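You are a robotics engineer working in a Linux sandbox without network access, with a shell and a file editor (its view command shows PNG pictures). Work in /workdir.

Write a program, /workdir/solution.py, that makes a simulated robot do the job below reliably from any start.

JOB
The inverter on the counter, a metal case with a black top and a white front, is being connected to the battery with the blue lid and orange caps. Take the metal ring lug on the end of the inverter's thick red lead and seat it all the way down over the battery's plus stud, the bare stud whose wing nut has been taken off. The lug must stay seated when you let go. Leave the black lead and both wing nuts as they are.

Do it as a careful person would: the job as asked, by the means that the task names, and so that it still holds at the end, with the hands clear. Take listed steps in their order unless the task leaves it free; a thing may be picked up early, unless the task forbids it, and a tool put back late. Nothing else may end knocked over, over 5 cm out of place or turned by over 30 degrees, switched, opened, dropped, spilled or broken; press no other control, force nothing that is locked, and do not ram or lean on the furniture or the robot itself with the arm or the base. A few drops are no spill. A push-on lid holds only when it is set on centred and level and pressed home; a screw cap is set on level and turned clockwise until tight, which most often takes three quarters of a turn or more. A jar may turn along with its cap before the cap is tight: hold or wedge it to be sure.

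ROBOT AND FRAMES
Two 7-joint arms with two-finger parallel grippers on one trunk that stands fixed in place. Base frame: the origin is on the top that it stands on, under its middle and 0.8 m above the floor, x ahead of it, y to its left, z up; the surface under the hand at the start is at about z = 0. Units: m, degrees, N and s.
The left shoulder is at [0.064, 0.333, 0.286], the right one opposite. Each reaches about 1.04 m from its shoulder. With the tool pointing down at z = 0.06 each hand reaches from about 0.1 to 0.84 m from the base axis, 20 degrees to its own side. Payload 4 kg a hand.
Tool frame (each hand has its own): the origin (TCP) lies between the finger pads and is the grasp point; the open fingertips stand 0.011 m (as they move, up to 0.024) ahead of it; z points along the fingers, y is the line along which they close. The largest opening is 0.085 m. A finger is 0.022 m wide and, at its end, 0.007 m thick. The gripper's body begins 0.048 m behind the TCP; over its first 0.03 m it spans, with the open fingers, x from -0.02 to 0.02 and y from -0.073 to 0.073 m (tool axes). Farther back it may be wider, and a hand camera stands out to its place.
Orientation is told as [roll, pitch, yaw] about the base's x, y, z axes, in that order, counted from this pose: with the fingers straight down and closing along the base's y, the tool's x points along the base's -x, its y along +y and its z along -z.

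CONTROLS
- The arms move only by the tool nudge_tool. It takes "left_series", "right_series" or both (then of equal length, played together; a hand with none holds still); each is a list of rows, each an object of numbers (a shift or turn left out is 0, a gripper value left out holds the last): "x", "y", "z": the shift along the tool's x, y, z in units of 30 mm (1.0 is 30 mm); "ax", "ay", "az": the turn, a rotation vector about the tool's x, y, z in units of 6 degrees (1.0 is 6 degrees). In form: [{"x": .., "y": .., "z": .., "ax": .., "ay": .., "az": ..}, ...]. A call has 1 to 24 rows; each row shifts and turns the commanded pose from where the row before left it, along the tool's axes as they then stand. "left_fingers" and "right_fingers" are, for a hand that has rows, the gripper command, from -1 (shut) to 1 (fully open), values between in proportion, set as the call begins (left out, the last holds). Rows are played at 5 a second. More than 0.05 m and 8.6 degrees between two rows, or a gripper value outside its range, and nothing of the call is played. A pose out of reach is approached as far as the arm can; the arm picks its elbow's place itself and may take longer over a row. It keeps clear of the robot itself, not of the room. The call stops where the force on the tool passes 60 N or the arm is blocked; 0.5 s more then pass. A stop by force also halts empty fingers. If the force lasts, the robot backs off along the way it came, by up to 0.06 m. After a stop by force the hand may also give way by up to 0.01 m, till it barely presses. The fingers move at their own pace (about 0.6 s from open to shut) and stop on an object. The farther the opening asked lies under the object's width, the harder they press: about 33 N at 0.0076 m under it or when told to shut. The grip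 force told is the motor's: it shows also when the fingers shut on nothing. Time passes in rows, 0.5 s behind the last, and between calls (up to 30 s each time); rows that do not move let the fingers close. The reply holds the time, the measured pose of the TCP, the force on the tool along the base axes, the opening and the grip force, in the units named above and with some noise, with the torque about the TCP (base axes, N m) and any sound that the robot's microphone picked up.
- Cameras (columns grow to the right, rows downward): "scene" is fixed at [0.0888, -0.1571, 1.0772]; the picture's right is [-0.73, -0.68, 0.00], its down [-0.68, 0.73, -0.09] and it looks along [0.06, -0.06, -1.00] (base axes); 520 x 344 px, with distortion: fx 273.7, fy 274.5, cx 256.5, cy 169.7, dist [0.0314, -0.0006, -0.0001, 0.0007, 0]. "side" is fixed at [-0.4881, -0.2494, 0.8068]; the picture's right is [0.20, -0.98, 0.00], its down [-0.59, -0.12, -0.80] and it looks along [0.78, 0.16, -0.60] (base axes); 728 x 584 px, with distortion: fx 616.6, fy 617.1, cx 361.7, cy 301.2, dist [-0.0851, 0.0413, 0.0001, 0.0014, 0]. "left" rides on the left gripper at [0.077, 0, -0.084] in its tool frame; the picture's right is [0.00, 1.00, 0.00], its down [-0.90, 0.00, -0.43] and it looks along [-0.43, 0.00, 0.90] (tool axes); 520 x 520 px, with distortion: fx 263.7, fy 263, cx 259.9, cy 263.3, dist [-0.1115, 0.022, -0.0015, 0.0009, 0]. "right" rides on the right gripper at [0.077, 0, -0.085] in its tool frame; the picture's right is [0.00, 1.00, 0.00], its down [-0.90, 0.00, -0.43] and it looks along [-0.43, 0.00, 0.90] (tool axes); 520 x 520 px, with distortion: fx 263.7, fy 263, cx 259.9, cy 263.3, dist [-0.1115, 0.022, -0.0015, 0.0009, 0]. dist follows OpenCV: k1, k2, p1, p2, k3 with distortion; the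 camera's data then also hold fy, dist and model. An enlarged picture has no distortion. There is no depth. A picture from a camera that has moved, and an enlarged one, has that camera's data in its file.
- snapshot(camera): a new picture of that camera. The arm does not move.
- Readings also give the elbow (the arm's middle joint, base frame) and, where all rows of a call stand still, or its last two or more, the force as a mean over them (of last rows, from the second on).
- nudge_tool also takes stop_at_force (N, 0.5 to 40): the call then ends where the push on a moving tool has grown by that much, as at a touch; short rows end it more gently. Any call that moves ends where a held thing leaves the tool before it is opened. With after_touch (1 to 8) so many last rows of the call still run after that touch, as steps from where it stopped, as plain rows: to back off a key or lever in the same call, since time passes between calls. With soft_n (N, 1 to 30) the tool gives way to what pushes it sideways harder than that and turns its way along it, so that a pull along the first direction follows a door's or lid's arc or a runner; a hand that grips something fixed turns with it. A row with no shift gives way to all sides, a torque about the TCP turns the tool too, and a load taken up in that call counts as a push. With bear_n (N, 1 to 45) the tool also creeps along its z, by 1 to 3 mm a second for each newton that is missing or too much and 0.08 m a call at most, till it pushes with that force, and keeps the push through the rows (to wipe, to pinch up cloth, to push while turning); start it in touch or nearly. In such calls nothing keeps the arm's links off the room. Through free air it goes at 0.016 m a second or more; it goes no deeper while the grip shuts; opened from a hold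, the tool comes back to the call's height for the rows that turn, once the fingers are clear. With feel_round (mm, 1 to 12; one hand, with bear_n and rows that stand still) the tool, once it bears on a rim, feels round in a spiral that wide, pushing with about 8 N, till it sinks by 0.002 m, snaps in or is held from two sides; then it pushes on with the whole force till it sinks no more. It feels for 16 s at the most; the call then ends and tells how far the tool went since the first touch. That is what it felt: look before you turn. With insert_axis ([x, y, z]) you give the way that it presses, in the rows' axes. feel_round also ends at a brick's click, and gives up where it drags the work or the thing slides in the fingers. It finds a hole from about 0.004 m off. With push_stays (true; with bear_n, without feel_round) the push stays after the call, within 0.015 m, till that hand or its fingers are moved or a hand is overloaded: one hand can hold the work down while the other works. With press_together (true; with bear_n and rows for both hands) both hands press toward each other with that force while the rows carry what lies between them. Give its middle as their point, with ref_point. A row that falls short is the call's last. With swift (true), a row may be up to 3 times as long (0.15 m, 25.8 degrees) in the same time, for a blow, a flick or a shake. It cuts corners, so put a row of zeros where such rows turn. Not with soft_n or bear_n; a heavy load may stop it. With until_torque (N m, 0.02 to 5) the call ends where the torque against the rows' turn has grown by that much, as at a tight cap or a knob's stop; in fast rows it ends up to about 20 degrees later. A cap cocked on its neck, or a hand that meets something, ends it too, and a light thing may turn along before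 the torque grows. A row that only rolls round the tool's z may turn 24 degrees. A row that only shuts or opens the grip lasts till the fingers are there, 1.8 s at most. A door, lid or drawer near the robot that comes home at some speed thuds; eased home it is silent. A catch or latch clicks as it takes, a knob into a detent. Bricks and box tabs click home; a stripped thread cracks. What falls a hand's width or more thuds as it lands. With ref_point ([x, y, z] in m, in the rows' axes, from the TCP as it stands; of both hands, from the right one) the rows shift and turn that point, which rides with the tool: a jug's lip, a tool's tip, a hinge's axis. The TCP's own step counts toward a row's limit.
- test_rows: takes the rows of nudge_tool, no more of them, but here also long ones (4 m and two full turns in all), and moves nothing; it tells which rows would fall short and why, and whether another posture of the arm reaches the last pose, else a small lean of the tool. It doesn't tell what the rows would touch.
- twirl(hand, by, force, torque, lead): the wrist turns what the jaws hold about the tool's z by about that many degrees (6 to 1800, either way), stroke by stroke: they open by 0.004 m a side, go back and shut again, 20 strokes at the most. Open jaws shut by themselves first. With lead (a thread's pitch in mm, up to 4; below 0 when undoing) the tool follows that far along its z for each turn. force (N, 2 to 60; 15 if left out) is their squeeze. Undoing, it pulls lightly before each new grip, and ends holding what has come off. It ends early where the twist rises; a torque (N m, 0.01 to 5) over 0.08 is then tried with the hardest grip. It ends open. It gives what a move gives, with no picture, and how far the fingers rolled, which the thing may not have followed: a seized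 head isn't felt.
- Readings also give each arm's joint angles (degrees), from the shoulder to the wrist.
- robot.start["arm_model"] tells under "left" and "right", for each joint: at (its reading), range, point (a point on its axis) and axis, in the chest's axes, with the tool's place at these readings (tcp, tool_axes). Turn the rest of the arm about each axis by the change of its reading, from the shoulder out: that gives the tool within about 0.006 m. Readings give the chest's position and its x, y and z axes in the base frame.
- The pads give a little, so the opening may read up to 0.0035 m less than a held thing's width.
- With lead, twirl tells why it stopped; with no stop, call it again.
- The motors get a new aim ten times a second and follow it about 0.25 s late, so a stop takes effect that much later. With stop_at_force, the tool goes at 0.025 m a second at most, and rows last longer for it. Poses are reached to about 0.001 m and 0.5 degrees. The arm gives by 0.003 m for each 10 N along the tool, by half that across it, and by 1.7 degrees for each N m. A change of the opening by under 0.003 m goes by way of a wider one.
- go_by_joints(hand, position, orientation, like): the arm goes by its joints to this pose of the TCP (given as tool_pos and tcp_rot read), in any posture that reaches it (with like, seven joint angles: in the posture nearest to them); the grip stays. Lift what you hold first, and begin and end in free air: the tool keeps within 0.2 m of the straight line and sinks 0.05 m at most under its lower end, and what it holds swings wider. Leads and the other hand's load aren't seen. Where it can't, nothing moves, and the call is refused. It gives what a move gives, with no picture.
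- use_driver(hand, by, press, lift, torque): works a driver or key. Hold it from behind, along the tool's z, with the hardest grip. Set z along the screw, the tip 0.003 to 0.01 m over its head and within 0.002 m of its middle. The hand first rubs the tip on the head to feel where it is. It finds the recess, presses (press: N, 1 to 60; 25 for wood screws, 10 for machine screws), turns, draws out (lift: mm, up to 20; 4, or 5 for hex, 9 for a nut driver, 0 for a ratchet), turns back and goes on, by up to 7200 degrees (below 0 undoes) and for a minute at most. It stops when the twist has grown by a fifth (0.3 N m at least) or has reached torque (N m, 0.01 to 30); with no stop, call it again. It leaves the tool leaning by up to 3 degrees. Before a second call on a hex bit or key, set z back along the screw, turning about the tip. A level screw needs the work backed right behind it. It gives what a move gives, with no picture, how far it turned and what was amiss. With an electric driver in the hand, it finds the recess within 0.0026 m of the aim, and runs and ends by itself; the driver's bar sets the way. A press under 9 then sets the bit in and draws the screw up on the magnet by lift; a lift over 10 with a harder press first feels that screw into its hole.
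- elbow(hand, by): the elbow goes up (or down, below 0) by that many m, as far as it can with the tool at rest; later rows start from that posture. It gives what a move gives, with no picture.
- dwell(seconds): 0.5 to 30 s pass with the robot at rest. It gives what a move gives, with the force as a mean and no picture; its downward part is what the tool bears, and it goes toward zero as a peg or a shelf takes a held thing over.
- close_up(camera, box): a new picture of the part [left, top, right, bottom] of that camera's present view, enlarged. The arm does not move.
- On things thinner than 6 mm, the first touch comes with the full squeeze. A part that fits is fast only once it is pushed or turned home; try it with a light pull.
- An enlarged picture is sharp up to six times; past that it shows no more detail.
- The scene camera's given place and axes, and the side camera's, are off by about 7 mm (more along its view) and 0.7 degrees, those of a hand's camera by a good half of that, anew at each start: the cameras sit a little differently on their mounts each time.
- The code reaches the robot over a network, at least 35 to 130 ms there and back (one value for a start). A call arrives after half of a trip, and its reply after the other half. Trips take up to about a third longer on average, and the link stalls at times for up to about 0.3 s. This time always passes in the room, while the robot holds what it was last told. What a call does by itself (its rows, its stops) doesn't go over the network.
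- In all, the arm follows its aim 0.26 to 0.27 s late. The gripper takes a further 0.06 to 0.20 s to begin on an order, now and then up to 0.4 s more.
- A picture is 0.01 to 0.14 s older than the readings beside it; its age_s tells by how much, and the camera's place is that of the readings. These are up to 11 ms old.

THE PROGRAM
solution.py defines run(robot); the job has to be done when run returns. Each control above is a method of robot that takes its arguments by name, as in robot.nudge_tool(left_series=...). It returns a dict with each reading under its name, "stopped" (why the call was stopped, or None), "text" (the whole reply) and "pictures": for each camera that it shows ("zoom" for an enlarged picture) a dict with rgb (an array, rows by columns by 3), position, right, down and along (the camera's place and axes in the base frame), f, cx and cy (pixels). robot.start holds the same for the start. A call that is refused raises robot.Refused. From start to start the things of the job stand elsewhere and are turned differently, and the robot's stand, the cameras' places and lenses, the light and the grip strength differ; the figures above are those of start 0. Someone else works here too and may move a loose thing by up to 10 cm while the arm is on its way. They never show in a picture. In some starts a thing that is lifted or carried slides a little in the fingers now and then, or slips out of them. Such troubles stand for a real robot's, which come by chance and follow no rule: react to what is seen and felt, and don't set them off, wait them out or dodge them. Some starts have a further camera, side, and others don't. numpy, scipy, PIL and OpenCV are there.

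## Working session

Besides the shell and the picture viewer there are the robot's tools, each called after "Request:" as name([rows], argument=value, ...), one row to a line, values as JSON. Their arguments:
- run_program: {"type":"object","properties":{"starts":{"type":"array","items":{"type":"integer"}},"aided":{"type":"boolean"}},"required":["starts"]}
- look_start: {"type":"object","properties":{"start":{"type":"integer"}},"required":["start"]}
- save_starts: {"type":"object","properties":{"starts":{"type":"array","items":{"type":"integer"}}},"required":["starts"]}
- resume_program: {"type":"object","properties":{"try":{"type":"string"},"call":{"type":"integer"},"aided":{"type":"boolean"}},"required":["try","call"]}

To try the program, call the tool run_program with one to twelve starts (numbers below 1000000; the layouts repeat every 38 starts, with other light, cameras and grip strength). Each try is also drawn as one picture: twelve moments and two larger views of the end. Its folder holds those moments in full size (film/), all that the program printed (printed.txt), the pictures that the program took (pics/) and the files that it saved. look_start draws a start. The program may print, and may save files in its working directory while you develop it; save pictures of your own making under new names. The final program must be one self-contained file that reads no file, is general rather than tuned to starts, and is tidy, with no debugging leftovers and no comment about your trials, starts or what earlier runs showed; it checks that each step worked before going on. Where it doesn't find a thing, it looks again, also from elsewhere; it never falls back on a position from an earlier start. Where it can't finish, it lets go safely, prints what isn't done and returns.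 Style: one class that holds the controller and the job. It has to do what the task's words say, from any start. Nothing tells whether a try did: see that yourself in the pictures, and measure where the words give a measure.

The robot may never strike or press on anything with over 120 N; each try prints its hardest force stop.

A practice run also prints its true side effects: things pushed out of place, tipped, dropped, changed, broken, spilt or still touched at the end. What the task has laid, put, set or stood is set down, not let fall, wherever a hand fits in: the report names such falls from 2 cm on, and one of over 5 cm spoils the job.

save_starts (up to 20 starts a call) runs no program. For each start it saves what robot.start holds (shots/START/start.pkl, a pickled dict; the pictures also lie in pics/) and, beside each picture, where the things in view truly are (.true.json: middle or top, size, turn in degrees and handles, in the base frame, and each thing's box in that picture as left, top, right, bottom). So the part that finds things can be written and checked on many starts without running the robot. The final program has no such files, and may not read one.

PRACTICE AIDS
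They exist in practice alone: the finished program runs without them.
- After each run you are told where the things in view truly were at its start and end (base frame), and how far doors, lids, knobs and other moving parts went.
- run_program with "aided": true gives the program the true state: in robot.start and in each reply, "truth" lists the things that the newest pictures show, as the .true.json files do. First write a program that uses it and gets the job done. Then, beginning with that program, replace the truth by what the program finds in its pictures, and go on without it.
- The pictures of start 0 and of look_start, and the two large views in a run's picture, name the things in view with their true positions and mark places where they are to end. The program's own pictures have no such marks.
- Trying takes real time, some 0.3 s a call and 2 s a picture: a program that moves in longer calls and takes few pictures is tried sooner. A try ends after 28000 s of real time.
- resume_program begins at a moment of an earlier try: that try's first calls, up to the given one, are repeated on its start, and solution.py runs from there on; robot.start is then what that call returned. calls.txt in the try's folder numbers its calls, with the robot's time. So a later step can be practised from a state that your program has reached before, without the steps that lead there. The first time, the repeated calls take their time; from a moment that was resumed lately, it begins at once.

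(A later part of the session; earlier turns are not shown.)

```bash
cd /workdir; wc -l dev/main.py; sed -n 1,420p dev/main.py
```

```text
1175 dev/main.py
"""Seats the ring lug of the inverter's red lead on the battery's plus stud.

A pose is [x, y, z, heading, pitch, roll] in metres and degrees. A hand's heading is the way its
camera stands out and a lug's is the way its ring points; a lug's place is the middle of the ring's
upper face. The battery and the inverter each have a place and a heading only.
"""
import itertools
import re
from types import SimpleNamespace

import cv2
import numpy as np
from scipy.optimize import differential_evolution, least_squares
from scipy.spatial.transform import Rotation

# The robot.
SHOULDER = {"left": np.array([0.06, 0.33, 0.286]), "right": np.array([0.06, -0.33, 0.286])}
OTHER = {"left": "right", "right": "left"}
FINGERS_DOWN = np.diag([1.0, -1.0, -1.0])
UP = np.array([0, 0, 1.0, 0, 0, 0])
FINGERTIP = 0.0235
WRIST = 0.31
HAND_BALLS = np.array(  # x, y, z and radius in the tool frame
    [(x * a, y * b, z, r) for a in (-1, 1) for b in (-1, 1) for x, y, z, r in (
        (0.007, 0.015, 0.019, 0.005), (0.005, 0.020, -0.005, 0.008), (0.009, 0.035, -0.030, 0.011),
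        (0.009, 0.045, -0.050, 0.012), (0.009, 0.054, -0.070, 0.012), (0.009, 0.035, -0.090, 0.022))]
    + [(0.085, 0, -0.098, 0.019), (0.060, 0, -0.110, 0.018), (-0.038, 0, -0.102, 0.025)]
    + [(0.058, y, -0.153, 0.021) for y in (-0.03, 0, 0.03)]
    + [(0, 0, -z, 0.04 if z < 0.2 else 0.048) for z in np.arange(0.11, 0.34, 0.03)])

# The things of the job, each in its own frame.
LID_TOP, CAP_TOP, POST_TOP, STUD_TOP, INVERTER_TOP = 0.203, 0.223, 0.2165, 0.234, 0.149
CAPS = [(u, v) for u in (-0.015, 0.04, 0.095) for v in (-0.042, 0.042)]
PLUS, MINUS = (-0.098, -0.05), (-0.098, 0.05)
BATTERY = SimpleNamespace(half=(0.136, 0.086), middle=0, push_height=0.203, lift=0)
INVERTER = SimpleNamespace(half=(0.136, 0.157), middle=0.029, push_height=0.126, lift=0.4)
TIP_RADIUS = 0.0035
LEAD_EXIT, LEAD_BEND = (0.165, -0.12, 0.04), (0.165, -0.22)
LEAD_LENGTH = 0.435
RING_RADIUS, HOLE_RADIUS, RING_THICKNESS = 0.0095, 0.00475, 0.003
SLEEVE = np.array([-0.0325, 0, 0.0022])
SLEEVE_RADIUS = 0.0052

# Heights of the TCP, the slack wanted in the lead, and how far a thing may be eased to get it.
CARRY, TRAVEL, SURVEY = 0.28, 0.31, 0.42
SLACK, MAX_SHIFT, MAX_TURN = 0.025, 0.044, 20
MAX_PULL, MAX_PUSH = 26, 53
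ATTEMPTS = 8


class Setback(Exception):
    """A step did not work; the job is taken up again from what is then seen."""


class LugJob:
    def __init__(self, robot):
        self.robot = robot
        self.state = robot.start
        self.heading, self.mount, self.mount_error = {}, {}, {}
        for hand in SHOULDER:
            place = np.array(self.state[hand + "_tool_pos"])
            twist = self.state[hand + "_joint angles"][6] * self.state["arm_model"][hand]["axis"][6][2]
            self.heading[hand] = self.azimuth(hand, place) + twist
            axes, camera = self.tool_axes(self.pose(hand)), self.state["pictures"][hand]
            self.mount[hand] = axes.T @ (camera["position"] - place), axes.T @ self.camera_axes(camera)
        self.battery = self.inverter = self.stud = self.threaded = None
        self.eased = {"battery": np.zeros(3), "inverter": np.zeros(3)}
        self.trail, self.sounds, self.tried = [], [], []
        self.wound = 0

    # ---------------------------------------------------------------- geometry

    @staticmethod
    def wrap(angle):
        return (angle + 180) % 360 - 180

    @staticmethod
    def ramp(value, zero, one):
        return np.clip((value - zero) / (one - zero), 0, 1)

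    @staticmethod
    def direction(angle):
        return np.array([np.cos(np.radians(angle)), np.sin(np.radians(angle)), 0])

    @staticmethod
    def bearing(vector):
        return np.degrees(np.arctan2(vector[..., 1], vector[..., 0]))

    @staticmethod
    def axes(pose):
        return Rotation.from_euler("ZYX", np.asarray(pose)[..., 3:], degrees=True).as_matrix()

    def tool_axes(self, pose):
        return self.axes(pose) @ FINGERS_DOWN

    def as_pose(self, place, axes, near):
        """The pose with these axes, its heading taken within half a turn of `near`."""
        heading, pitch, roll = Rotation.from_matrix(axes).as_euler("ZYX", degrees=True)
        return np.array([*place, near + self.wrap(heading - near), pitch, roll])

    def point_on(self, thing, u, v, z=0.0):
        return np.array([thing[0], thing[1], z]) + u * self.direction(thing[2]) + v * self.direction(thing[2] + 90)

    def sleeve(self, lug, share=1.0):
        """The middle of the lug's sleeve, or the point this share of the way there from the ring."""
        return lug[:3] + share * self.axes(lug) @ SLEEVE

    def azimuth(self, hand, place):
        return self.bearing(place[..., :3] - SHOULDER[hand])

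    def wrist(self, pose):
        return pose[..., :3] + WRIST * self.axes(pose)[..., 2]

    def ceiling(self, hand, place):
        """How high an upright hand gets over a place."""
        return SHOULDER[hand][2] - WRIST + np.sqrt(max(0.722 ** 2 - np.sum((place - SHOULDER[hand])[:2] ** 2), 0))

    def upright(self, hand, place, z, twist):
        """Fingers down over a place, the wrist turned by `twist` from the middle of its range."""
        return np.array([place[0], place[1], z, self.azimuth(hand, place) + twist, 0, 0])

    # ---------------------------------------------------------------- moving

    def call(self, control, **arguments):
        """Uses a control, and listens for the ring snapping home or popping off."""
        reply = getattr(self.robot, control)(**arguments)
        self.sounds += re.findall(r"\b(snap|pop)\b", reply["text"])
        return reply

    @property
    def snapped(self):
        return self.sounds[-1:] == ["snap"]

    def pose(self, hand):
        turned = Rotation.from_euler("xyz", self.state[hand + "_tcp_rot"], degrees=True).as_matrix()
        pose = self.as_pose(self.state[hand + "_tool_pos"], turned @ np.diag([-1, -1, 1]), self.heading[hand])
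        self.heading[hand] = pose[3]
        return pose

    def rows(self, start, goal, step):
        change = abs(goal - start)
        count = int(max(np.linalg.norm(change[:3]) / step, change[3:].sum() / 7.5)) + 1
        poses = np.linspace(start, goal, count + 1)
        back = self.tool_axes(poses).transpose(0, 2, 1)
        shifts = np.einsum("nij,nj->ni", back[:-1], np.diff(poses[:, :3], axis=0)) / 0.03
        turns = Rotation.from_matrix(back[:-1] @ self.tool_axes(poses[1:])).as_rotvec(degrees=True) / 6
        return [dict(zip(("x", "y", "z", "ax", "ay", "az"), row)) for row in np.hstack([shifts, turns]).tolist()]

    def play(self, hand, rows, **options):
        """Plays rows and tells whether they were stopped."""
        for first in range(0, len(rows), 22):
            self.state = self.call("nudge_tool", **{hand + "_series": rows[first:first + 22]}, **options)
            self.pose(hand)
            if self.state["stopped"]:
                return True
        return False

    def slide(self, hand, goal, step, rest=0, **options):
        """One pass towards the goal, with so many rows of rest behind it; tells whether it was stopped."""
        return self.play(hand, self.rows(self.pose(hand), goal, step) + [{}] * rest, **options)

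    def move(self, hand, goal, step=0.035, within=0.003, **options):
        """A straight move through free air, repeated from the measured pose till it is there."""
        for _ in range(6):
            if self.slide(hand, goal, step, 1, **options):
                raise Setback(f"the {hand} hand was stopped: {self.state['stopped']}")
            error = self.pose(hand) - goal
            if np.linalg.norm(error[:3]) < within and abs(error[3:]).max() < 1.5:
                return
        if np.linalg.norm(error[:3]) > 0.01 or abs(error[3:]).max() > 5:
            raise Setback(f"the {hand} hand does not reach its pose")

    def tow(self, hand, goal, within=0.003):
        """A move with the lug in the hand, which goes on through the lead's tugs unless they last."""
        for _ in range(8):
            stopped = self.slide(hand, goal, 0.005, 1, stop_at_force=10)
            if not self.holding(hand):
                raise Setback("the lug slipped out of the fingers")
            if np.linalg.norm(self.state[hand + "_ft_force"]) > MAX_PULL:
                break
            if not stopped:
                return self.move(hand, goal, 0.005, within)
            self.note("tug", [self.pose(hand), self.state[hand + "_ft_force"]], 0)
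        raise Setback("the lead holds the lug back")

    def shifted(self, hand, shift):
        return self.pose(hand) + np.r_[shift, 0, 0, 0]

    def feel(self, hand, goal, force, step=0.002):
        """Goes slowly towards the goal and tells whether it met something."""
        return self.slide(hand, goal, step, stop_at_force=force)

    def sink(self, hand, goal, force, step=0.002):
        """Sinks to the goal in short steps that each steer back over it; tells whether it met something."""
        free = self.state[hand + "_ft_force"][2]
        for _ in range(int((self.pose(hand)[2] - goal[2]) / step) + 3):
            height = self.pose(hand)[2]
            if height < goal[2] + 0.0007:
                break
            if self.feel(hand, np.r_[goal[:2], max(goal[2], height - step), goal[3:]], force, 0.001) \
                    or self.state[hand + "_ft_force"][2] > free + force + 2:
                return True
        return False

    def grip(self, hand, gap):
        self.play(hand, [{}] * 4, **{hand + "_fingers": gap / 0.0425 - 1})

    def holding(self, hand):
        return 0.006 < self.state[hand + "_finger_gap"] < 0.015 and self.state[hand + "_finger_force"] > 5

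    def free_hands(self):
        return [hand for hand in SHOULDER if not self.holding(hand)]

    def travel(self, hand, goal):
        """Up out of the work, across and down."""
        start = self.pose(hand)
        if start[2] < TRAVEL - 0.03:
            self.move(hand, np.r_[start[:2], TRAVEL - 0.02, start[3:]])
        if goal[2] < TRAVEL - 0.03:
            self.move(hand, np.r_[goal[:2], TRAVEL - 0.02, goal[3:]])
        self.move(hand, goal)

    def make_room(self, hand, places):
        """Parks the other hand in front of its shoulder, swung aside as far as these places need."""
        idle = OTHER[hand]
        side = np.sign(SHOULDER[idle][1])

        def room(spot):
            return min(np.linalg.norm(spot[:2] - place[:2]) for place in places)

        pose = self.pose(idle)
        if not self.holding(idle) and (room(pose) < 0.3 or pose[2] < 0.4 or not 0.3 < pose[1] * side < 0.66):
            spots = [SHOULDER[idle] + 0.3 * self.direction(side * angle) for angle in range(0, 106, 15)]
            spot = max(spots, key=lambda spot: min(room(spot), 0.3))
            self.travel(idle, self.upright(idle, spot, SURVEY + 0.02, 0))

    def nearest_hand(self, place):
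        return min(self.free_hands(), key=lambda hand: abs(np.linalg.norm((place - SHOULDER[hand])[:2]) - 0.3))

    def over(self, hand, place, z):
        """The upright pose nearest to a place that the hand can take at this height."""
        offset = (place - SHOULDER[hand]) * [1, 1, 0]
        reach = np.linalg.norm(offset)
        offset *= np.clip(reach, 0.17, np.sqrt(0.715 ** 2 - (z + 0.024) ** 2)) / reach
        while np.linalg.norm(SHOULDER[hand] + offset - SHOULDER[OTHER[hand]]) < 0.22:
            offset = self.axes([0, 0, 0, np.sign(SHOULDER[hand][1]), 0, 0]) @ offset
        twist = 0 if reach > 0.25 else 90 * np.sign(self.pose(hand)[3] - self.azimuth(hand, self.pose(hand)))
        return self.upright(hand, SHOULDER[hand] + offset, z, twist)

    def hover(self, place, z, hand=None):
        """Brings a hand, the best placed one unless told, upright over a place."""
        hand = hand or self.nearest_hand(place)
        self.make_room(hand, [place])
        self.travel(hand, self.over(hand, place, z))
        return hand

    # ---------------------------------------------------------------- pictures

    @staticmethod
    def camera_axes(picture):
        return np.array([picture["right"], picture["down"], picture["along"]], float).T

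    def view(self, picture, hand=None):
        """A picture with its camera, corrected for what is known of the mount's error."""
        error = self.mount_error.get(hand, np.zeros(6))
        axes = self.camera_axes(picture)
        u, _, vt = np.linalg.svd(axes)
        return SimpleNamespace(
            rgb=np.float32(picture["rgb"]), on_hand=hand is not None, place=picture["position"] + axes @ error[:3],
            axes=u @ vt @ Rotation.from_rotvec(error[3:], degrees=True).as_matrix(),
            focal=np.array([picture["f"], picture.get("fy", picture["f"])]),
            centre=np.array([picture["cx"], picture["cy"]]), dist=picture.get("dist", np.zeros(5)))

    @staticmethod
    def project(view, points):
        local = (points - view.place) @ view.axes
        x, y = np.moveaxis(np.clip(local[..., :2] / np.maximum(local[..., 2:], 1e-6), -1.6, 1.6), -1, 0)
        k1, k2, p1, p2, k3 = view.dist
        r2 = x * x + y * y
        radial = 1 + r2 * (k1 + r2 * (k2 + r2 * k3))
        bent = [x * radial + 2 * p1 * x * y + p2 * (r2 + 2 * x * x), y * radial + p1 * (r2 + 2 * y * y) + 2 * p2 * x * y]
        return np.stack(bent, -1) * view.focal + view.centre

    def sample(self, view, image, points):
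        """What an image of this view holds at a two-dimensional array of points."""
        return cv2.remap(image, np.float32(self.project(view, points)), None, cv2.INTER_LINEAR,
                         borderMode=cv2.BORDER_REPLICATE)

    def in_sight(self, view, points):
        pixels, local = self.project(view, points), (points - view.place) @ view.axes
        inside = ((pixels >= 0) & (pixels <= np.array(view.rgb.shape[1::-1]) - 1)).all(-1)
        return inside & (local[..., 1] < 0.14 * local[..., 2]) if view.on_hand else inside

    def look(self, hand, target=None, radius=None):
        """A picture from a hand: the whole view, or enlarged to this radius round a target."""
        if target is None:
            return self.view(self.call("snapshot", camera=hand)["pictures"][hand], hand)
        pose, (offset, turn) = self.pose(hand), self.mount[hand]
        camera = self.view(self.robot.start["pictures"][hand])
        camera.place, camera.axes = pose[:3] + self.tool_axes(pose) @ offset, self.tool_axes(pose) @ turn
        size = np.array(camera.rgb.shape[1::-1])
        half = np.clip(camera.focal[0] * radius / ((target - camera.place) @ camera.axes[:, 2]), 40, size.min() / 2)
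        middle = np.clip(self.project(camera, target), half, size - half)
        box = np.r_[middle - half, middle + half].astype(int).tolist()
        return self.view(self.call("close_up", camera=hand, box=box)["pictures"]["zoom"], hand)

    @staticmethod
    def grid(half, cell):
        return np.meshgrid(*(np.arange(-round(h / cell), round(h / cell) + 1) * cell for h in np.broadcast_to(half, 2)))

    def colours(self, rgb, level):
        r, g, b = np.moveaxis(rgb + 4, -1, 0)
        red, warm, hue = (r - g) / (r + g), (r - b) / (r + b), (g - b) / np.maximum(r - b, 1)
        neutral, bright = self.ramp(abs(red), 0.14, 0.06) * self.ramp(abs(warm), 0.25, 0.15), (r + g + b) / 3 / level
        return dict(blue=self.ramp(-warm, 0.06, 0.18) * self.ramp(b / g, 1.08, 1.2),
                    orange=self.ramp(warm, 0.14, 0.28) * self.ramp(hue, 0.18, 0.3) * self.ramp(hue, 0.8, 0.65),
                    brass=self.ramp(warm, 0.15, 0.3) * self.ramp(hue, 0.4, 0.55),
                    dark=neutral * self.ramp(bright, 1.6, 1.2), white=neutral * self.ramp(bright, 1.4, 1.9))

    def match(self, views, pattern, size, centre, half, cell, headings):
        """The best place and heading, and its score, of a pattern of colours in a level plane."""
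        x, y = self.grid(np.add(half, size), cell)
        plane = np.stack([x, y, 0 * x], -1) + centre
        seen = [self.in_sight(view, plane) for view in views]
        colours = [self.colours(self.sample(view, view.rgb, plane), np.median(view.rgb.mean(2))) for view in views]
        maps = {name: np.float32(sum(c[name] * s for c, s in zip(colours, seen)) / np.maximum(sum(seen), 1))
                for name in colours[0]}
        x, y = self.grid(size, cell)
        found = []
        for heading in headings:
            cos, sin, _ = self.direction(heading)
            scores = sum(cv2.matchTemplate(maps[name], np.float32(weights), cv2.TM_CCORR)
                         for name, weights in pattern(cos * x + sin * y, cos * y - sin * x).items())
            _, score, _, (column, row) = cv2.minMaxLoc(scores)
            found.append((np.r_[plane[row + len(x) // 2, column + len(x) // 2, :2], heading], score))
        return max(found, key=lambda f: f[1])

    @staticmethod
    def battery_pattern(u, v):
        caps = np.min([np.hypot(u - a, v - b) for a, b in CAPS], 0) < 0.0165
        lid = (abs(u) < 0.13) & (abs(v) < 0.085) & ~caps
        rim = (abs(u) < 0.15) & (abs(v) < 0.105) & ~lid & ~caps
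        caps, lid, rim = (part / part.sum() for part in (caps, lid, rim))
        return dict(blue=0.5 * lid - 0.25 * rim, orange=0.5 * (caps - lid))

    @staticmethod
    def inverter_pattern(u, v):
        case = (abs(u) < 0.136) & (abs(v) < 0.157)
        rim = (abs(u) < 0.166) & (abs(v) < 0.187) & ~case
        top, front, rim = (part / part.sum() for part in (case & (u > -0.107), case & (u <= -0.107), rim))
        return dict(dark=0.7 * (top - rim) - 0.2 * front, white=0.3 * (front - top) - 0.2 * rim)

    @staticmethod
    def fit(score, start, spread, rounds=70):
        """The pose within `spread` of `start` that scores best, and its score."""
        bounds = np.stack([np.subtract(start, spread), np.add(start, spread)], 1)
        best = differential_evolution(lambda poses: -score(poses.T), bounds, x0=start, popsize=25, maxiter=rounds,
                                      tol=0, seed=0, polish=False, vectorized=True, updating="deferred")
        return best.x, -best.fun

    def placed(self, poses, points):
        return poses[:, None, :3] + np.einsum("nij,pj->npi", self.axes(poses), points)

    def lug_likeness(self, view, poses):
        """How well each pose shows a red sleeve that ends in a bare neck and ring, from 0 to 1."""
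        if not hasattr(view, "features"):
            r, g, _ = np.moveaxis(view.rgb + 6, -1, 0)
            view.features = np.float32(np.dstack([(r - g) / np.median(r), (r - g) / (r + g), np.log(g)]))
        along, turn = np.linspace(-0.044, -0.021, 6), np.radians(np.linspace(-135, 135, 10))
        circle = np.stack([np.cos(turn), np.sin(turn), 0 * turn], 1)
        parts = [[(u, v, SLEEVE[2]) for u in along for v in (-0.003, 0.003)],
                 [(u, 0.0085, SLEEVE[2]) for u in along], [(u, -0.0085, SLEEVE[2]) for u in along],
                 [(u, v, 0) for u in (-0.008, -0.0115, -0.015) for v in (-0.0025, 0.0025)],
                 0.0071 * circle, 0.0025 * circle[::2], 0.0125 * circle]
        values = self.sample(view, view.features, self.placed(poses, np.vstack(parts)))
        sleeve, left, right, neck, ring, hole, outside = (
            part.mean(1).T for part in np.split(values, np.cumsum([len(p) for p in parts[:-1]]), axis=1))
        scale = np.maximum(sleeve[0], 0.3)
        ridge, end = (sleeve[0] - np.maximum(left[0], right[0])) / scale, (sleeve[0] - neck[0]) / scale
        bare, shine = np.minimum(hole[1], outside[1]) - ring[1], ring[2] - np.maximum(hole[2], outside[2])

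        def soft(value, scale):
            return np.tanh(np.maximum(value, 0) / scale)

        return soft(ridge, 0.4) * soft(end - 0.2, 0.5) * soft(sleeve[0] - 0.25, 0.5) * (
            0.25 + 0.35 * soft(bare, 0.1) + 0.4 * soft(shine, 0.4))

    @staticmethod
    def circle(count):
        turn = (np.arange(count) + 0.5) * 2 * np.pi / count
        return np.stack([np.cos(turn), np.sin(turn), 0 * turn], 1)

    def edge_step(self, view, poses, edge, normal, probes):
        """The step in colour across each point of an edge, from 0 to 1."""
        steps = []
        for probe in probes:
            inner, outer = (self.sample(view, view.rgb, self.placed(poses, edge + side * probe * normal))
                            for side in (-1, 1))
            steps.append(np.linalg.norm(inner - outer, axis=2))
        return np.mean([step / (step + 25) for step in steps], 0)

    def mottle(self, view, poses, points):
        """How unevenly a face is coloured, from 0 to 1."""
        face = self.sample(view, view.rgb, self.placed(poses, points))
        spread = np.linalg.norm(face - face.mean(1, keepdims=True), axis=2)
        return (spread / (spread + 60)).mean(1)

    def ring_outline(self, view, poses, probes, width=1.0):
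        """How well the picture's edges follow the ring's, from 0 to 1, over this width of it."""
        circle = self.circle(36)
        outer = circle[(circle[:, 0] > -0.75) & (2 * RING_RADIUS * abs(circle[:, 1]) < width)]
        edge, normal = np.vstack([HOLE_RADIUS * circle, RING_RADIUS * outer]), np.vstack([-circle, outer])
        upper, lower = (self.edge_step(view, poses, edge - [0, 0, z], normal, probes) for z in (0, RING_THICKNESS))
        sight = np.einsum("nij,ni->nj", self.axes(poses), view.place - poses[:, :3])
        wall = self.ramp(RING_THICKNESS * (sight @ normal.T) / abs(sight[:, 2:]), min(probes), 2 * min(probes))
        return (upper + 0.5 * (lower - 0.3) * wall).mean(1) - 0.5 * self.mottle(view, poses, edge - 0.001 * normal)

    def stud_outline(self, view, places):
        """How well each place shows the stud's round tip on its brass shank, from 0 to 1."""
        poses, circle = np.c_[places, np.tile([STUD_TOP, 0, 0, 0], (len(places), 1))], self.circle(30)
```

```bash
cd /workdir; sed -n 420,800p dev/main.py
```

```text
        poses, circle = np.c_[places, np.tile([STUD_TOP, 0, 0, 0], (len(places), 1))], self.circle(30)
        tip = self.edge_step(view, poses, TIP_RADIUS * circle, circle, (0.00015, 0.0004, 0.0008)).mean(1)
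        shank = self.placed(poses, np.vstack([0.003 * circle[::3] - [0, 0, z] for z in (0.005, 0.012)]))
        brass = self.colours(self.sample(view, view.rgb, shank), 1)["brass"].mean(1)
        return (tip - 0.7 * self.mottle(view, poses, 0.75 * TIP_RADIUS * circle)) * self.ramp(brass, -0.1, 0.25)

    # ---------------------------------------------------------------- finding the things

    def locate(self, name, pattern, size, z, known=None):
        """Finds a large thing in the wide views, then measures it from straight above."""
        views = None if known is not None else [
            self.view(self.call("snapshot", camera="scene")["pictures"]["scene"]), *map(self.look, SHOULDER)]
        for spot in ([0.35, -0.15, 0], [0.35, 0.15, 0], [0.3, -0.45, 0], [0.3, 0.3, 0], [0.5, 0, 0]):
            if views:
                known, _ = self.match(views, pattern, size, [0.55, 0, z], (0.45, 0.8), 0.008, range(0, 360, 6))
            hand = self.hover(np.r_[known[:2], z], SURVEY)
            above = [self.look(hand)]
            known, _ = self.match(above, pattern, size, [*known[:2], z], 0.12, 0.005, range(0, 360, 4))
            known, score = self.match(above, pattern, size, [*known[:2], z], 0.012, 0.0015,
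                                      known[2] + np.arange(-5, 5, 0.5))
            self.note(name, known, score)
            if score > 0.45:
                return known
            views = (views or []) + [self.look(self.hover(np.array(spot), SURVEY))]
        raise Setback(f"the {name} was not found")

    def find_battery(self):
        self.battery = self.locate("battery", self.battery_pattern, 0.19, CAP_TOP - 0.008, self.battery)
        self.stud = self.point_on(self.battery, *PLUS, STUD_TOP)

    def find_inverter(self):
        self.inverter = self.locate("inverter", self.inverter_pattern, 0.26, INVERTER_TOP, self.inverter)

    def spot_stud(self, view, near, half, needed=False):
        """The middle of the stud's tip, or None if no stud shows there."""
        places = np.stack(self.grid(half, 0.0006), -1).reshape(-1, 2) + near[:2]
        place = places[self.stud_outline(view, places).argmax()]
        place, score = self.fit(lambda places: self.stud_outline(view, places), place, 0.001, 20)
        self.note("stud", place, score)
        if score < 0.35 and needed:
            raise Setback("the plus stud is not where it was")
        return np.r_[place, STUD_TOP] if score > 0.35 else None

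    def calibrate(self, hand):
        """Looks at the stud from all round, which tells its place and how the camera sits."""
        self.make_room(hand, [self.stud])
        self.grip(hand, 0.06)
        if hand in self.mount_error:
            self.hover(self.stud, TRAVEL - 0.02, hand)
            self.stud = self.spot_stud(self.look(hand, self.stud, 0.03), self.stud, 0.018, True)
            return
        sightings = []
        for twist, z, back in ((-110, 0.29, 0.02), (-110, 0.38, 0), (0, 0.29, 0.06), (0, 0.29, 0),
                               (110, 0.38, 0), (110, 0.29, 0.02)):
            pose = self.upright(hand, self.stud, min(z, self.ceiling(hand, self.stud)), twist)
            pose[:3] -= back * self.direction(pose[3])
            if self.strain(hand, pose[None])[0] < 1:
                self.travel(hand, pose)
                view = self.look(hand, self.stud, 0.03)
                tip = self.spot_stud(view, self.stud, 0.018)
                if tip is not None:
                    sightings.append((view.place, view.axes, (tip - view.place) @ view.axes))
        if len(sightings) < 4:
            raise Setback("the plus stud was not seen from enough sides")

        def misfit(unknown):
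            turn, misses = Rotation.from_rotvec(unknown[3:6], degrees=True), []
            for place, axes, ray in sightings:
                origin, way = place + axes @ unknown[:3], axes @ turn.apply(ray)
                misses += list((origin + way * (STUD_TOP - origin[2]) / way[2])[:2] - unknown[6:])
            return np.r_[np.array(misses) / 0.00015, unknown[:3] / 0.003, unknown[3:6] / 0.3]

        best = least_squares(misfit, np.r_[np.zeros(6), self.stud[:2]], x_scale=[0.003] * 3 + [0.3] * 3 + [0.003] * 2)
        self.note("mount", best.x, best.fun)
        if abs(best.fun[:-6]).max() > 6:
            raise Setback("the views of the plus stud disagree")
        self.mount_error[hand], self.stud = best.x[:6], np.r_[best.x[6:], STUD_TOP]

    def lug_candidates(self, view, z):
        """Poses at this height that look like the lug, the likeliest first."""
        x, y = self.grid(0.25, 0.002)
        plane = np.stack([x, y, 0 * x], -1) + [*view.place[:2], z + SLEEVE[2]]
        red = self.sample(view, view.rgb[..., 0] - view.rgb[..., 1], plane)
        ridge = cv2.morphologyEx(red, cv2.MORPH_TOPHAT, cv2.getStructuringElement(cv2.MORPH_ELLIPSE, (11, 11)))
        ridge *= self.in_sight(view, plane) & (self.lead_needed(plane) < LEAD_LENGTH + 0.06)
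        sleeves = plane.reshape(-1, 3)[np.argsort(-ridge, axis=None)[:1500]]
        poses = [np.c_[sleeves - self.axes([0, 0, 0, heading, 0, 0]) @ SLEEVE, np.tile([heading, 0, 0], (len(sleeves), 1))]
                 for heading in range(0, 360, 10)]
        scores = np.concatenate([self.lug_likeness(view, batch) for batch in poses])
        poses, found = np.vstack(poses), []
        while scores.max() > 0.15 and len(found) < 3:
            found.append((poses[scores.argmax()], scores.max()))
            scores[np.linalg.norm(poses[:, :3] - found[-1][0][:3], axis=1) < 0.025] = 0
        return found

    def fit_lug(self, views, start, spread):
        def score(poses):
            return np.mean([self.lug_likeness(view, poses) + self.ring_outline(view, poses, [0.0007])
                            for view in views], 0) / 2 - 0.02 * ((poses[:, 4:] / 15) ** 2).sum(1)

        return self.fit(score, start, spread)

    def fit_threaded(self, views):
        """The best fit of a lug with its ring round the stud, out of the likeliest headings."""
        poses = np.array([(*self.stud[:2], POST_TOP + z, heading, pitch, 0) for z, heading, pitch in itertools.product(
            (0.003, 0.008, 0.013), range(0, 360, 3), (-24, -12, 0, 12))])
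        scores, fits = np.mean([self.lug_likeness(view, poses) for view in views], 0), []
        for _ in range(3):
            heading = poses[scores.argmax(), 3]
            scores[abs(self.wrap(poses[:, 3] - heading)) < 20] = -1
            fits.append(self.fit_lug(views, np.r_[self.stud[:2], POST_TOP + 0.009, heading, 0, 0],
                                     [0.002, 0.002, 0.008, 12, 35, 35]))
            if fits[-1][1] > 0.45:
                break
        return max(fits, key=lambda fit: fit[1])

    def find_lug(self):
        """Searches the counter beside the inverter, then farther off and on top of the things."""
        side = np.sign((self.battery[:2] - self.inverter[:2]) @ self.direction(self.inverter[2] + 90)[:2])
        spots = [self.point_on(self.inverter, u, side * v) for u, v in (
            (-0.16, 0.24), (0.02, 0.25), (-0.18, 0.12), (-0.14, 0.36), (0.16, 0.28))]
        spots += [self.point_on(self.battery, 0, 0), self.point_on(self.inverter, 0, side * 0.08)]
        tried, best = [], (0, None, None)
        for spot in spots:
            hand = self.hover(spot, TRAVEL + 0.03)
            self.grip(hand, 0.085)
            wide = self.look(hand)
            found = [(pose, score) for z in (0.003, INVERTER_TOP + 0.003, LID_TOP + 0.008)
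                     for pose, score in self.lug_candidates(wide, z)
                     if any(abs(self.floor(part) - z) < 0.03 for part in (pose[:3], self.sleeve(pose)))]
            self.note("candidates", found, 0)
            for pose, _ in sorted(found, key=lambda f: -f[1])[:2]:
                if best[0] < 0.42 and all(np.linalg.norm(pose[:3] - other[:3]) > 0.02 for other in tried):
                    lug, score = self.inspect(pose)
                    self.note("lug", lug, score)
                    best = max(best, (score, lug, wide), key=lambda sighting: sighting[0])
                    tried.append(pose)
            if best[0] >= 0.42:
                break
        score, lug, wide = best
        if score < 0.33:
            raise Setback("the red lug was not found")
        self.wound = self.winding(wide, lug)
        self.note("wound", self.wound, 0)
        return lug

    def winding(self, view, lug):
        """How far the lead has curled from the straight way to the lug, found by following it back."""
        red, bends = view.rgb[..., 0] - view.rgb[..., 1], np.arange(-60, 61, 10)
        ends, scores = np.r_[self.sleeve(lug, 1.4), lug[3], 0, 0][None], np.zeros(1)
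        for _ in range(12):
            ends = (ends[:, None] + np.outer(bends, [0, 0, 0, 1, 0, 0])).reshape(-1, 6)
            ends[:, :3] -= 0.01 * self.axes(ends)[..., 0]
            left, middle, right = self.sample(view, red, self.placed(ends, np.outer([1, 0, -1], [0, 0.009, 0]))).T
            scores = (scores[:, None] - (bends / 80) ** 2).ravel() + np.tanh((middle - np.maximum(left, right)) / 25)
            best = np.argsort(-scores)[:300]
            ends, scores = ends[best], scores[best]
        behind, straight = (self.bearing(self.lead_way(pose[:3])) for pose in (ends[0], lug))
        return lug[3] - ends[0, 3] + self.wrap(ends[0, 3] - behind) + self.wrap(behind - straight)

    def inspect(self, guess, hand=None):
        """Measures a likely lug in two enlarged pictures taken side by side."""
        middle = self.sleeve(guess, 0.5)
        hand, pairs, views = hand or self.nearest_hand(middle), [], []
        for aside in np.vstack([np.zeros(3)] + [radius * self.circle(8) for radius in (0.04, 0.08, 0.12)]):
            above = self.over(hand, middle + aside, max(TRAVEL, guess[2] + 0.14))
            pairs.append(above + np.outer([-0.035, 0.035], [*self.direction(above[3] + 90), 0, 0, 0]))
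        pair = max(pairs, key=lambda pair: min(self.sight(hand, pose, guess[:3]) for pose in pair))
        self.make_room(hand, pair)
        for pose in pair:
            self.travel(hand, pose)
            views.append(self.look(hand, middle, 0.07))
        lug, _ = self.fit(lambda poses: np.mean([self.lug_likeness(view, poses) for view in views], 0),
                          guess + 0.008 * UP, [0.015, 0.015, 0.016, 25, 1, 1])
        return self.fit_lug(views, lug, [0.003, 0.003, 0.008, 10, 25, 25])

    # ---------------------------------------------------------------- planning

    def obstacles(self):
        """Upright blocks with rounded corners: place and heading, half sizes, rounding and top."""
        def block(thing, u, v, *rest):
            return (np.r_[self.point_on(thing, u, v)[:2], thing[2]], *rest)

        return [block(self.inverter, -0.004, 0, (0.14, 0.157), 0, INVERTER_TOP + 0.003),
                block(self.inverter, 0.165, -0.08, (0.03, 0.04), 0, 0.115),
                block(self.battery, 0, 0, (0.136, 0.086), 0, LID_TOP),
                block(self.battery, 0.04, 0, (0.055, 0.042), 0.0165, CAP_TOP),
                block(self.battery, *MINUS, (0, 0), 0.02, 0.24),
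                (np.zeros(3), (0, 0), 0.058, 0.045), (np.array([0.005, 0, 0]), (0.06, 0.026), 0, 0.11),
                (np.array([-0.015, 0, 0]), (0, 0), 0.02, 0.2)] + [
                    (shoulder * [1, 1, 0], (0, 0), 0.056, 0.36) for shoulder in SHOULDER.values()]

    def floor(self, place):
        """The height of what a thing at this place lies on."""
        return max([top for top, gap in self.gaps(place) if gap < 0.003], default=0)

    def gaps(self, points):
        for thing, half, rounding, top in self.obstacles():
            local = (points - self.point_on(thing, 0, 0)) @ self.axes([0, 0, 0, thing[2], 0, 0])
            yield top, np.linalg.norm(np.maximum(abs(local[..., :2]) - half, 0), axis=-1) - rounding

    def clearance(self, poses):
        """How far the hand keeps from the room at each pose; its fingertips may rest on a top."""
        balls = self.placed(poses, HAND_BALLS[:, :3] @ FINGERS_DOWN)
        lift = np.where(HAND_BALLS[:, 2] > 0, 0.02, 0)
        gaps = [np.hypot(np.maximum(gap, 0), np.maximum(balls[..., 2] + lift - top, 0))
                for top, gap in self.gaps(balls)]
        return (np.min(gaps, 0) - HAND_BALLS[:, 3]).min(1)

    def sight(self, hand, pose, place):
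        """How far the line from the hand's camera to a place keeps from the room, up to what is ample."""
        line = np.linspace(place, pose[:3] + self.tool_axes(pose) @ self.mount[hand][0], 30)[12:]
        return min(gap[line[:, 2] < top].min(initial=0.02) for top, gap in self.gaps(line))

    def strain(self, hand, poses):
        """How near each pose is to the ends of the arm's and the wrist's range; 1 is at an end."""
        wrist = self.wrist(poses)
        stretch, twist = np.linalg.norm(wrist - SHOULDER[hand], axis=1), poses[:, 3] - self.azimuth(hand, wrist)
        return np.max([0 * twist, (0.3 - stretch) / 0.05, (stretch - 0.68) / 0.05, (abs(twist) - 130) / 68], 0)

    def lead_needed(self, places):
        return np.linalg.norm(places - self.point_on(self.inverter, *LEAD_EXIT), axis=-1)

    def lead_way(self, place):
        return (place - self.point_on(self.inverter, *LEAD_EXIT)) * [1, 1, 0]

    def relative(self, pose, lug):
        """The lug's pose as seen from a hand's."""
        return self.as_pose((lug[:3] - pose[:3]) @ self.axes(pose), self.axes(pose).T @ self.axes(lug), 0)

    def holding_pose(self, lug, hold, near):
        """The hand's pose that puts the held lug at the pose `lug`; `hold` is the lug in the hand."""
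        axes = self.axes(lug) @ self.axes(hold).T
        return self.as_pose(lug[:3] - axes @ hold[:3], axes, near)

    def way_up(self, hand, grasp):
        """Poses from a grasp up to where the lead hangs slack, by a detour if it is tight there; or None."""
        asides = np.vstack([np.zeros(3)] + [radius * self.circle(8) for radius in (0.025, 0.05, 0.1)])
        ways = np.array([(*aside[:2], rise, drop) for aside in asides for rise in (0, 0.09) for drop in (0, 0.05, 0.1)])
        free = grasp + 0.03 * UP
        vias = free + np.c_[ways[:, :3], 0 * ways[:, :3]]
        tops = vias.copy()
        tops[:, 2] = np.maximum(CARRY - ways[:, 3], vias[:, 2])
        for _ in range(12):
            taut = self.lead_needed(tops[:, :3] - [0, 0, 0.02]) > LEAD_LENGTH - 0.105
            tops[taut, :2] += 0.08 * (self.point_on(self.inverter, *LEAD_BEND)[:2] - tops[taut, :2])
        poses = np.vstack([*np.linspace(free, vias, 5)[1:], *np.linspace(vias, tops, 8)[1:]])
        gaps = self.clearance(poses).reshape(-1, len(vias)).min(0)
        possible = (gaps > 0.004) & (self.strain(hand, poses).reshape(-1, len(vias)).max(0) < 0.95) & (
            self.lead_needed(vias[:, :3]) < max(self.lead_needed(free[:3]) + 0.008, LEAD_LENGTH - 0.08))
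        costs = self.tightness(gaps) + 20 * np.hypot(*ways[:, :2].T) + ways[:, 2:] @ [5, 30] + 100 * ~possible
        best = costs.argmin()
        return [grasp, free, vias[best], tops[best]] if possible[best] else None

    def way_over(self, top, shape, turn, goal):
        """Poses on from there: out of a loop, over to where the lead is still slack, and to just short of the goal."""
        heading, way = shape.heading + turn, self.lead_way(goal)
        ring = goal + [0, 0, 0.012] - (0.05 if goal is self.stud else SLEEVE[0]) * self.direction(heading)
        short = self.holding_pose(np.r_[ring, heading, 0, 0], shape.hold, top[3] + turn)
        slack = np.r_[short[:2] - way[:2] * max(0, 1 - 0.33 / np.linalg.norm(way)), CARRY, short[3:]]
        return [top + [0, 0, 0, 0.6 * turn * (abs(turn) > 200), 0, 0], slack, short]

    @staticmethod
    def along(route):
        return np.vstack([np.linspace(a, b, 7) for a, b in zip(route, route[1:])])

    def tightness(self, gap):
        return 4 * self.ramp(gap, 0.022, 0.004) ** 2

    def holds(self, lug):
        """Poses of the hand on the lug's sleeve that keep clear of the room: the best of each kind, the plainest first."""
        flip, skew, pitch, roll, ahead = np.array(list(itertools.product(
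            (0, 180), range(-60, 61, 5), range(-39, 40, 3), range(-15, 16, 3), (0, 0.009)))).T
        places = lug[:3] + (SLEEVE + np.outer(ahead, [1, 0, 0])) @ self.axes(lug).T
        grasps = np.c_[places, lug[3] + skew + flip, pitch, roll]
        axes = self.axes(grasps)
        slope, lean, level = axes[:, 2].T
        forward = np.clip(0.00025 * pitch, -0.006, 0.006)
        depth = FINGERTIP - (SLEEVE_RADIUS - 0.011 * abs(slope) - 0.012 * abs(lean) - forward * slope) / level
        grasps[:, :3] -= np.einsum("nij,nj->ni", axes, np.c_[forward, 0 * depth, -depth])
        costs = (skew / 25) ** 2 + (pitch / 17) ** 2 + (roll / 5) ** 2 + 200 * ahead \
            + flip / 180 * (2 + np.maximum(pitch, 0) / 6)
        gaps, kinds = self.clearance(grasps), {}
        for i in np.argsort(costs + self.tightness(gaps)):
            if gaps[i] > 0.004:
                kinds.setdefault((flip[i], round(skew[i] / 15), round(pitch[i] / 9)), i)
        shapes = []
        for i in sorted(kinds.values(), key=lambda i: costs[i]):
            held = np.r_[places[i], lug[3] + skew[i], 0, 0]
            held[:3] -= self.axes(held) @ (SLEEVE + [ahead[i], 0, 0])
            shapes.append(SimpleNamespace(cost=costs[i], grasp=grasps[i], hold=self.relative(grasps[i], held),
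                                          heading=held[3], skew=skew[i], ahead=ahead[i]))
        return shapes

    def first_side(self, heading):
        """Which way a threaded lug that does not hold is turned first: as its lead curls, else away from the battery."""
        return np.sign(self.wound if 30 < abs(self.wound) < 180 else self.wrap(self.battery[2] + 45 - heading))

    def pusher(self):
        return min(SHOULDER, key=lambda hand: np.linalg.norm(SHOULDER[hand][:2] - self.inverter[:2]))

    def turns(self, hand, shape, top, goal, wound):
        """The turns that bring a lifted lug to the goal with its lead running easily, with their costs and ways."""
        spare = max(LEAD_LENGTH - self.lead_needed(goal - [0, 0, 0.015]), 0)
        bends = [bend for bend in range(-60, 61, 15) if abs(bend) < 16 + 800 * spare + max(np.sign(bend) * wound, 0) / 6]
        natural = np.clip(wound / 4, bends[0] / 2, bends[-1] / 4)
        for bend, loop in itertools.product(bends, (0, -360, 360)):
            turn = bend + loop - wound - shape.skew
            if abs(turn) < 330:
                route = self.way_over(top, shape, turn, goal)
                strain = self.strain(hand, self.along([top, *route])).max()
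                if strain < 1:
                    leant, swivelled = self.strain(hand, route[-1] + np.array(
                        [[0, 0, 0, 0, 10, 0], [0, 0, 0, self.first_side(shape.heading + turn) * (80 - bend), 0, 0]]))
                    yield (((bend - natural) / 40) ** 2 + abs(loop) / 30 + max(strain, leant) ** 2
                           + 4 * self.ramp(swivelled, 0.9, 1.8) * (abs(wound) > 45)), turn, route

    def grasps(self, lug, hands, goal):
        """Ways to pick the lug up and bring it to the goal, the easiest first."""
        straight, run = self.bearing(self.lead_way(lug[:3])), self.bearing(self.lead_way(goal))
        wound = self.wound + self.wrap(lug[3] - straight - self.wound) + self.wrap(straight - run)
        hands = [hand for hand in hands if goal is not self.stud or self.ceiling(hand, goal) > 0.33]
        plans = []
        for shape, hand, way in itertools.product(self.holds(lug), hands, (0, -360)):
            if len(plans) > 15 and shape.cost > min(plan.cost for plan in plans):
                break
            start, centred = shape.grasp.copy(), self.azimuth(hand, self.wrist(shape.grasp))
            start[3] = centred + (start[3] - centred) % 360 + way
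            lift = self.strain(hand, start[None])[0] < 1 and self.way_up(hand, start)
            options = list(self.turns(hand, shape, lift[-1], goal, wound)) if lift else []
            if options:
                cost, turn, route = min(options, key=lambda option: option[0])
                gap = self.clearance(self.along(lift + route)).min()
                cost += shape.cost + self.tightness(gap) + 5 * (hand == self.pusher() and self.leeway("inverter") > 0)
                if gap > 0.004:
                    plans.append(SimpleNamespace(**{**vars(shape), "cost": cost, "grasp": start}, hand=hand, turn=turn,
                                                 route=lift + route, gap=gap))
        return sorted(plans, key=lambda plan: plan.cost)

    def cramped(self, lug):
        """Tells whether the lug is much easier to move out to the open counter than straight to the stud."""
        def cost(goal):
            return min([plan.cost for plan in self.grasps(lug, SHOULDER, goal)], default=np.inf)

        direct = cost(self.stud)
        return direct > 8 and cost(self.open_spot()) + 5 < direct

    def open_spot(self):
        """The place beside the inverter where a hand has most room."""
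        spots = np.array([self.point_on(self.inverter, u, -0.225, RING_THICKNESS) for u in np.arange(-0.17, 0.06, 0.01)])
        room = [gap for _, gap in self.gaps(spots)]
        room += [np.linalg.norm((spots - shoulder)[:, :2], axis=1) - 0.18 for shoulder in SHOULDER.values()]
        return spots[np.argmax(np.min(room, 0).round(3))]

    def can_follow(self, hand, poses):
        """Asks the robot whether the hand could pass through these poses."""
        poses, rows = [self.pose(hand), *poses], []
        for start, goal in zip(poses, poses[1:]):
            parts = np.linspace(start, goal, int(abs(goal - start)[3] / 60) + 2)
            for a, b in zip(parts, parts[1:]):
                back = self.tool_axes(a).T
                turn = Rotation.from_matrix(back @ self.tool_axes(b)).as_rotvec(degrees=True) / 6
                rows.append(dict(zip(("x", "y", "z", "ax", "ay", "az"), [*(back @ (b - a)[:3] / 0.03).tolist(), *turn.tolist()])))
        reply = self.call("test_rows", **{hand + "_series": rows})
        if reply.get(hand + " hand would fall short"): self.note("test", reply["text"], 0)
        return not reply.get(hand + " hand would fall short")

    # ---------------------------------------------------------------- the job

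    def plan_grasp(self, lug, spot=None):
        """Chooses a hand, measures the lug with that hand's camera and picks a grasp that the arm can follow."""
        for hand in dict.fromkeys(plan.hand for plan in self.grasps(lug, SHOULDER, self.stud if spot is None else spot)):
            if self.ceiling(hand, self.stud) > 0.33:
                self.calibrate(hand)
            goal = self.stud if spot is None else spot
            lug, score = self.inspect(lug, hand)
            self.note("lug", lug, score)
            if score < 0.3:
                raise Setback("the lug is no longer where it was")
            self.make_room(hand, [lug, goal, (lug[:3] + goal) / 2])
            for plan in self.grasps(lug, [hand], goal)[:20]:
```

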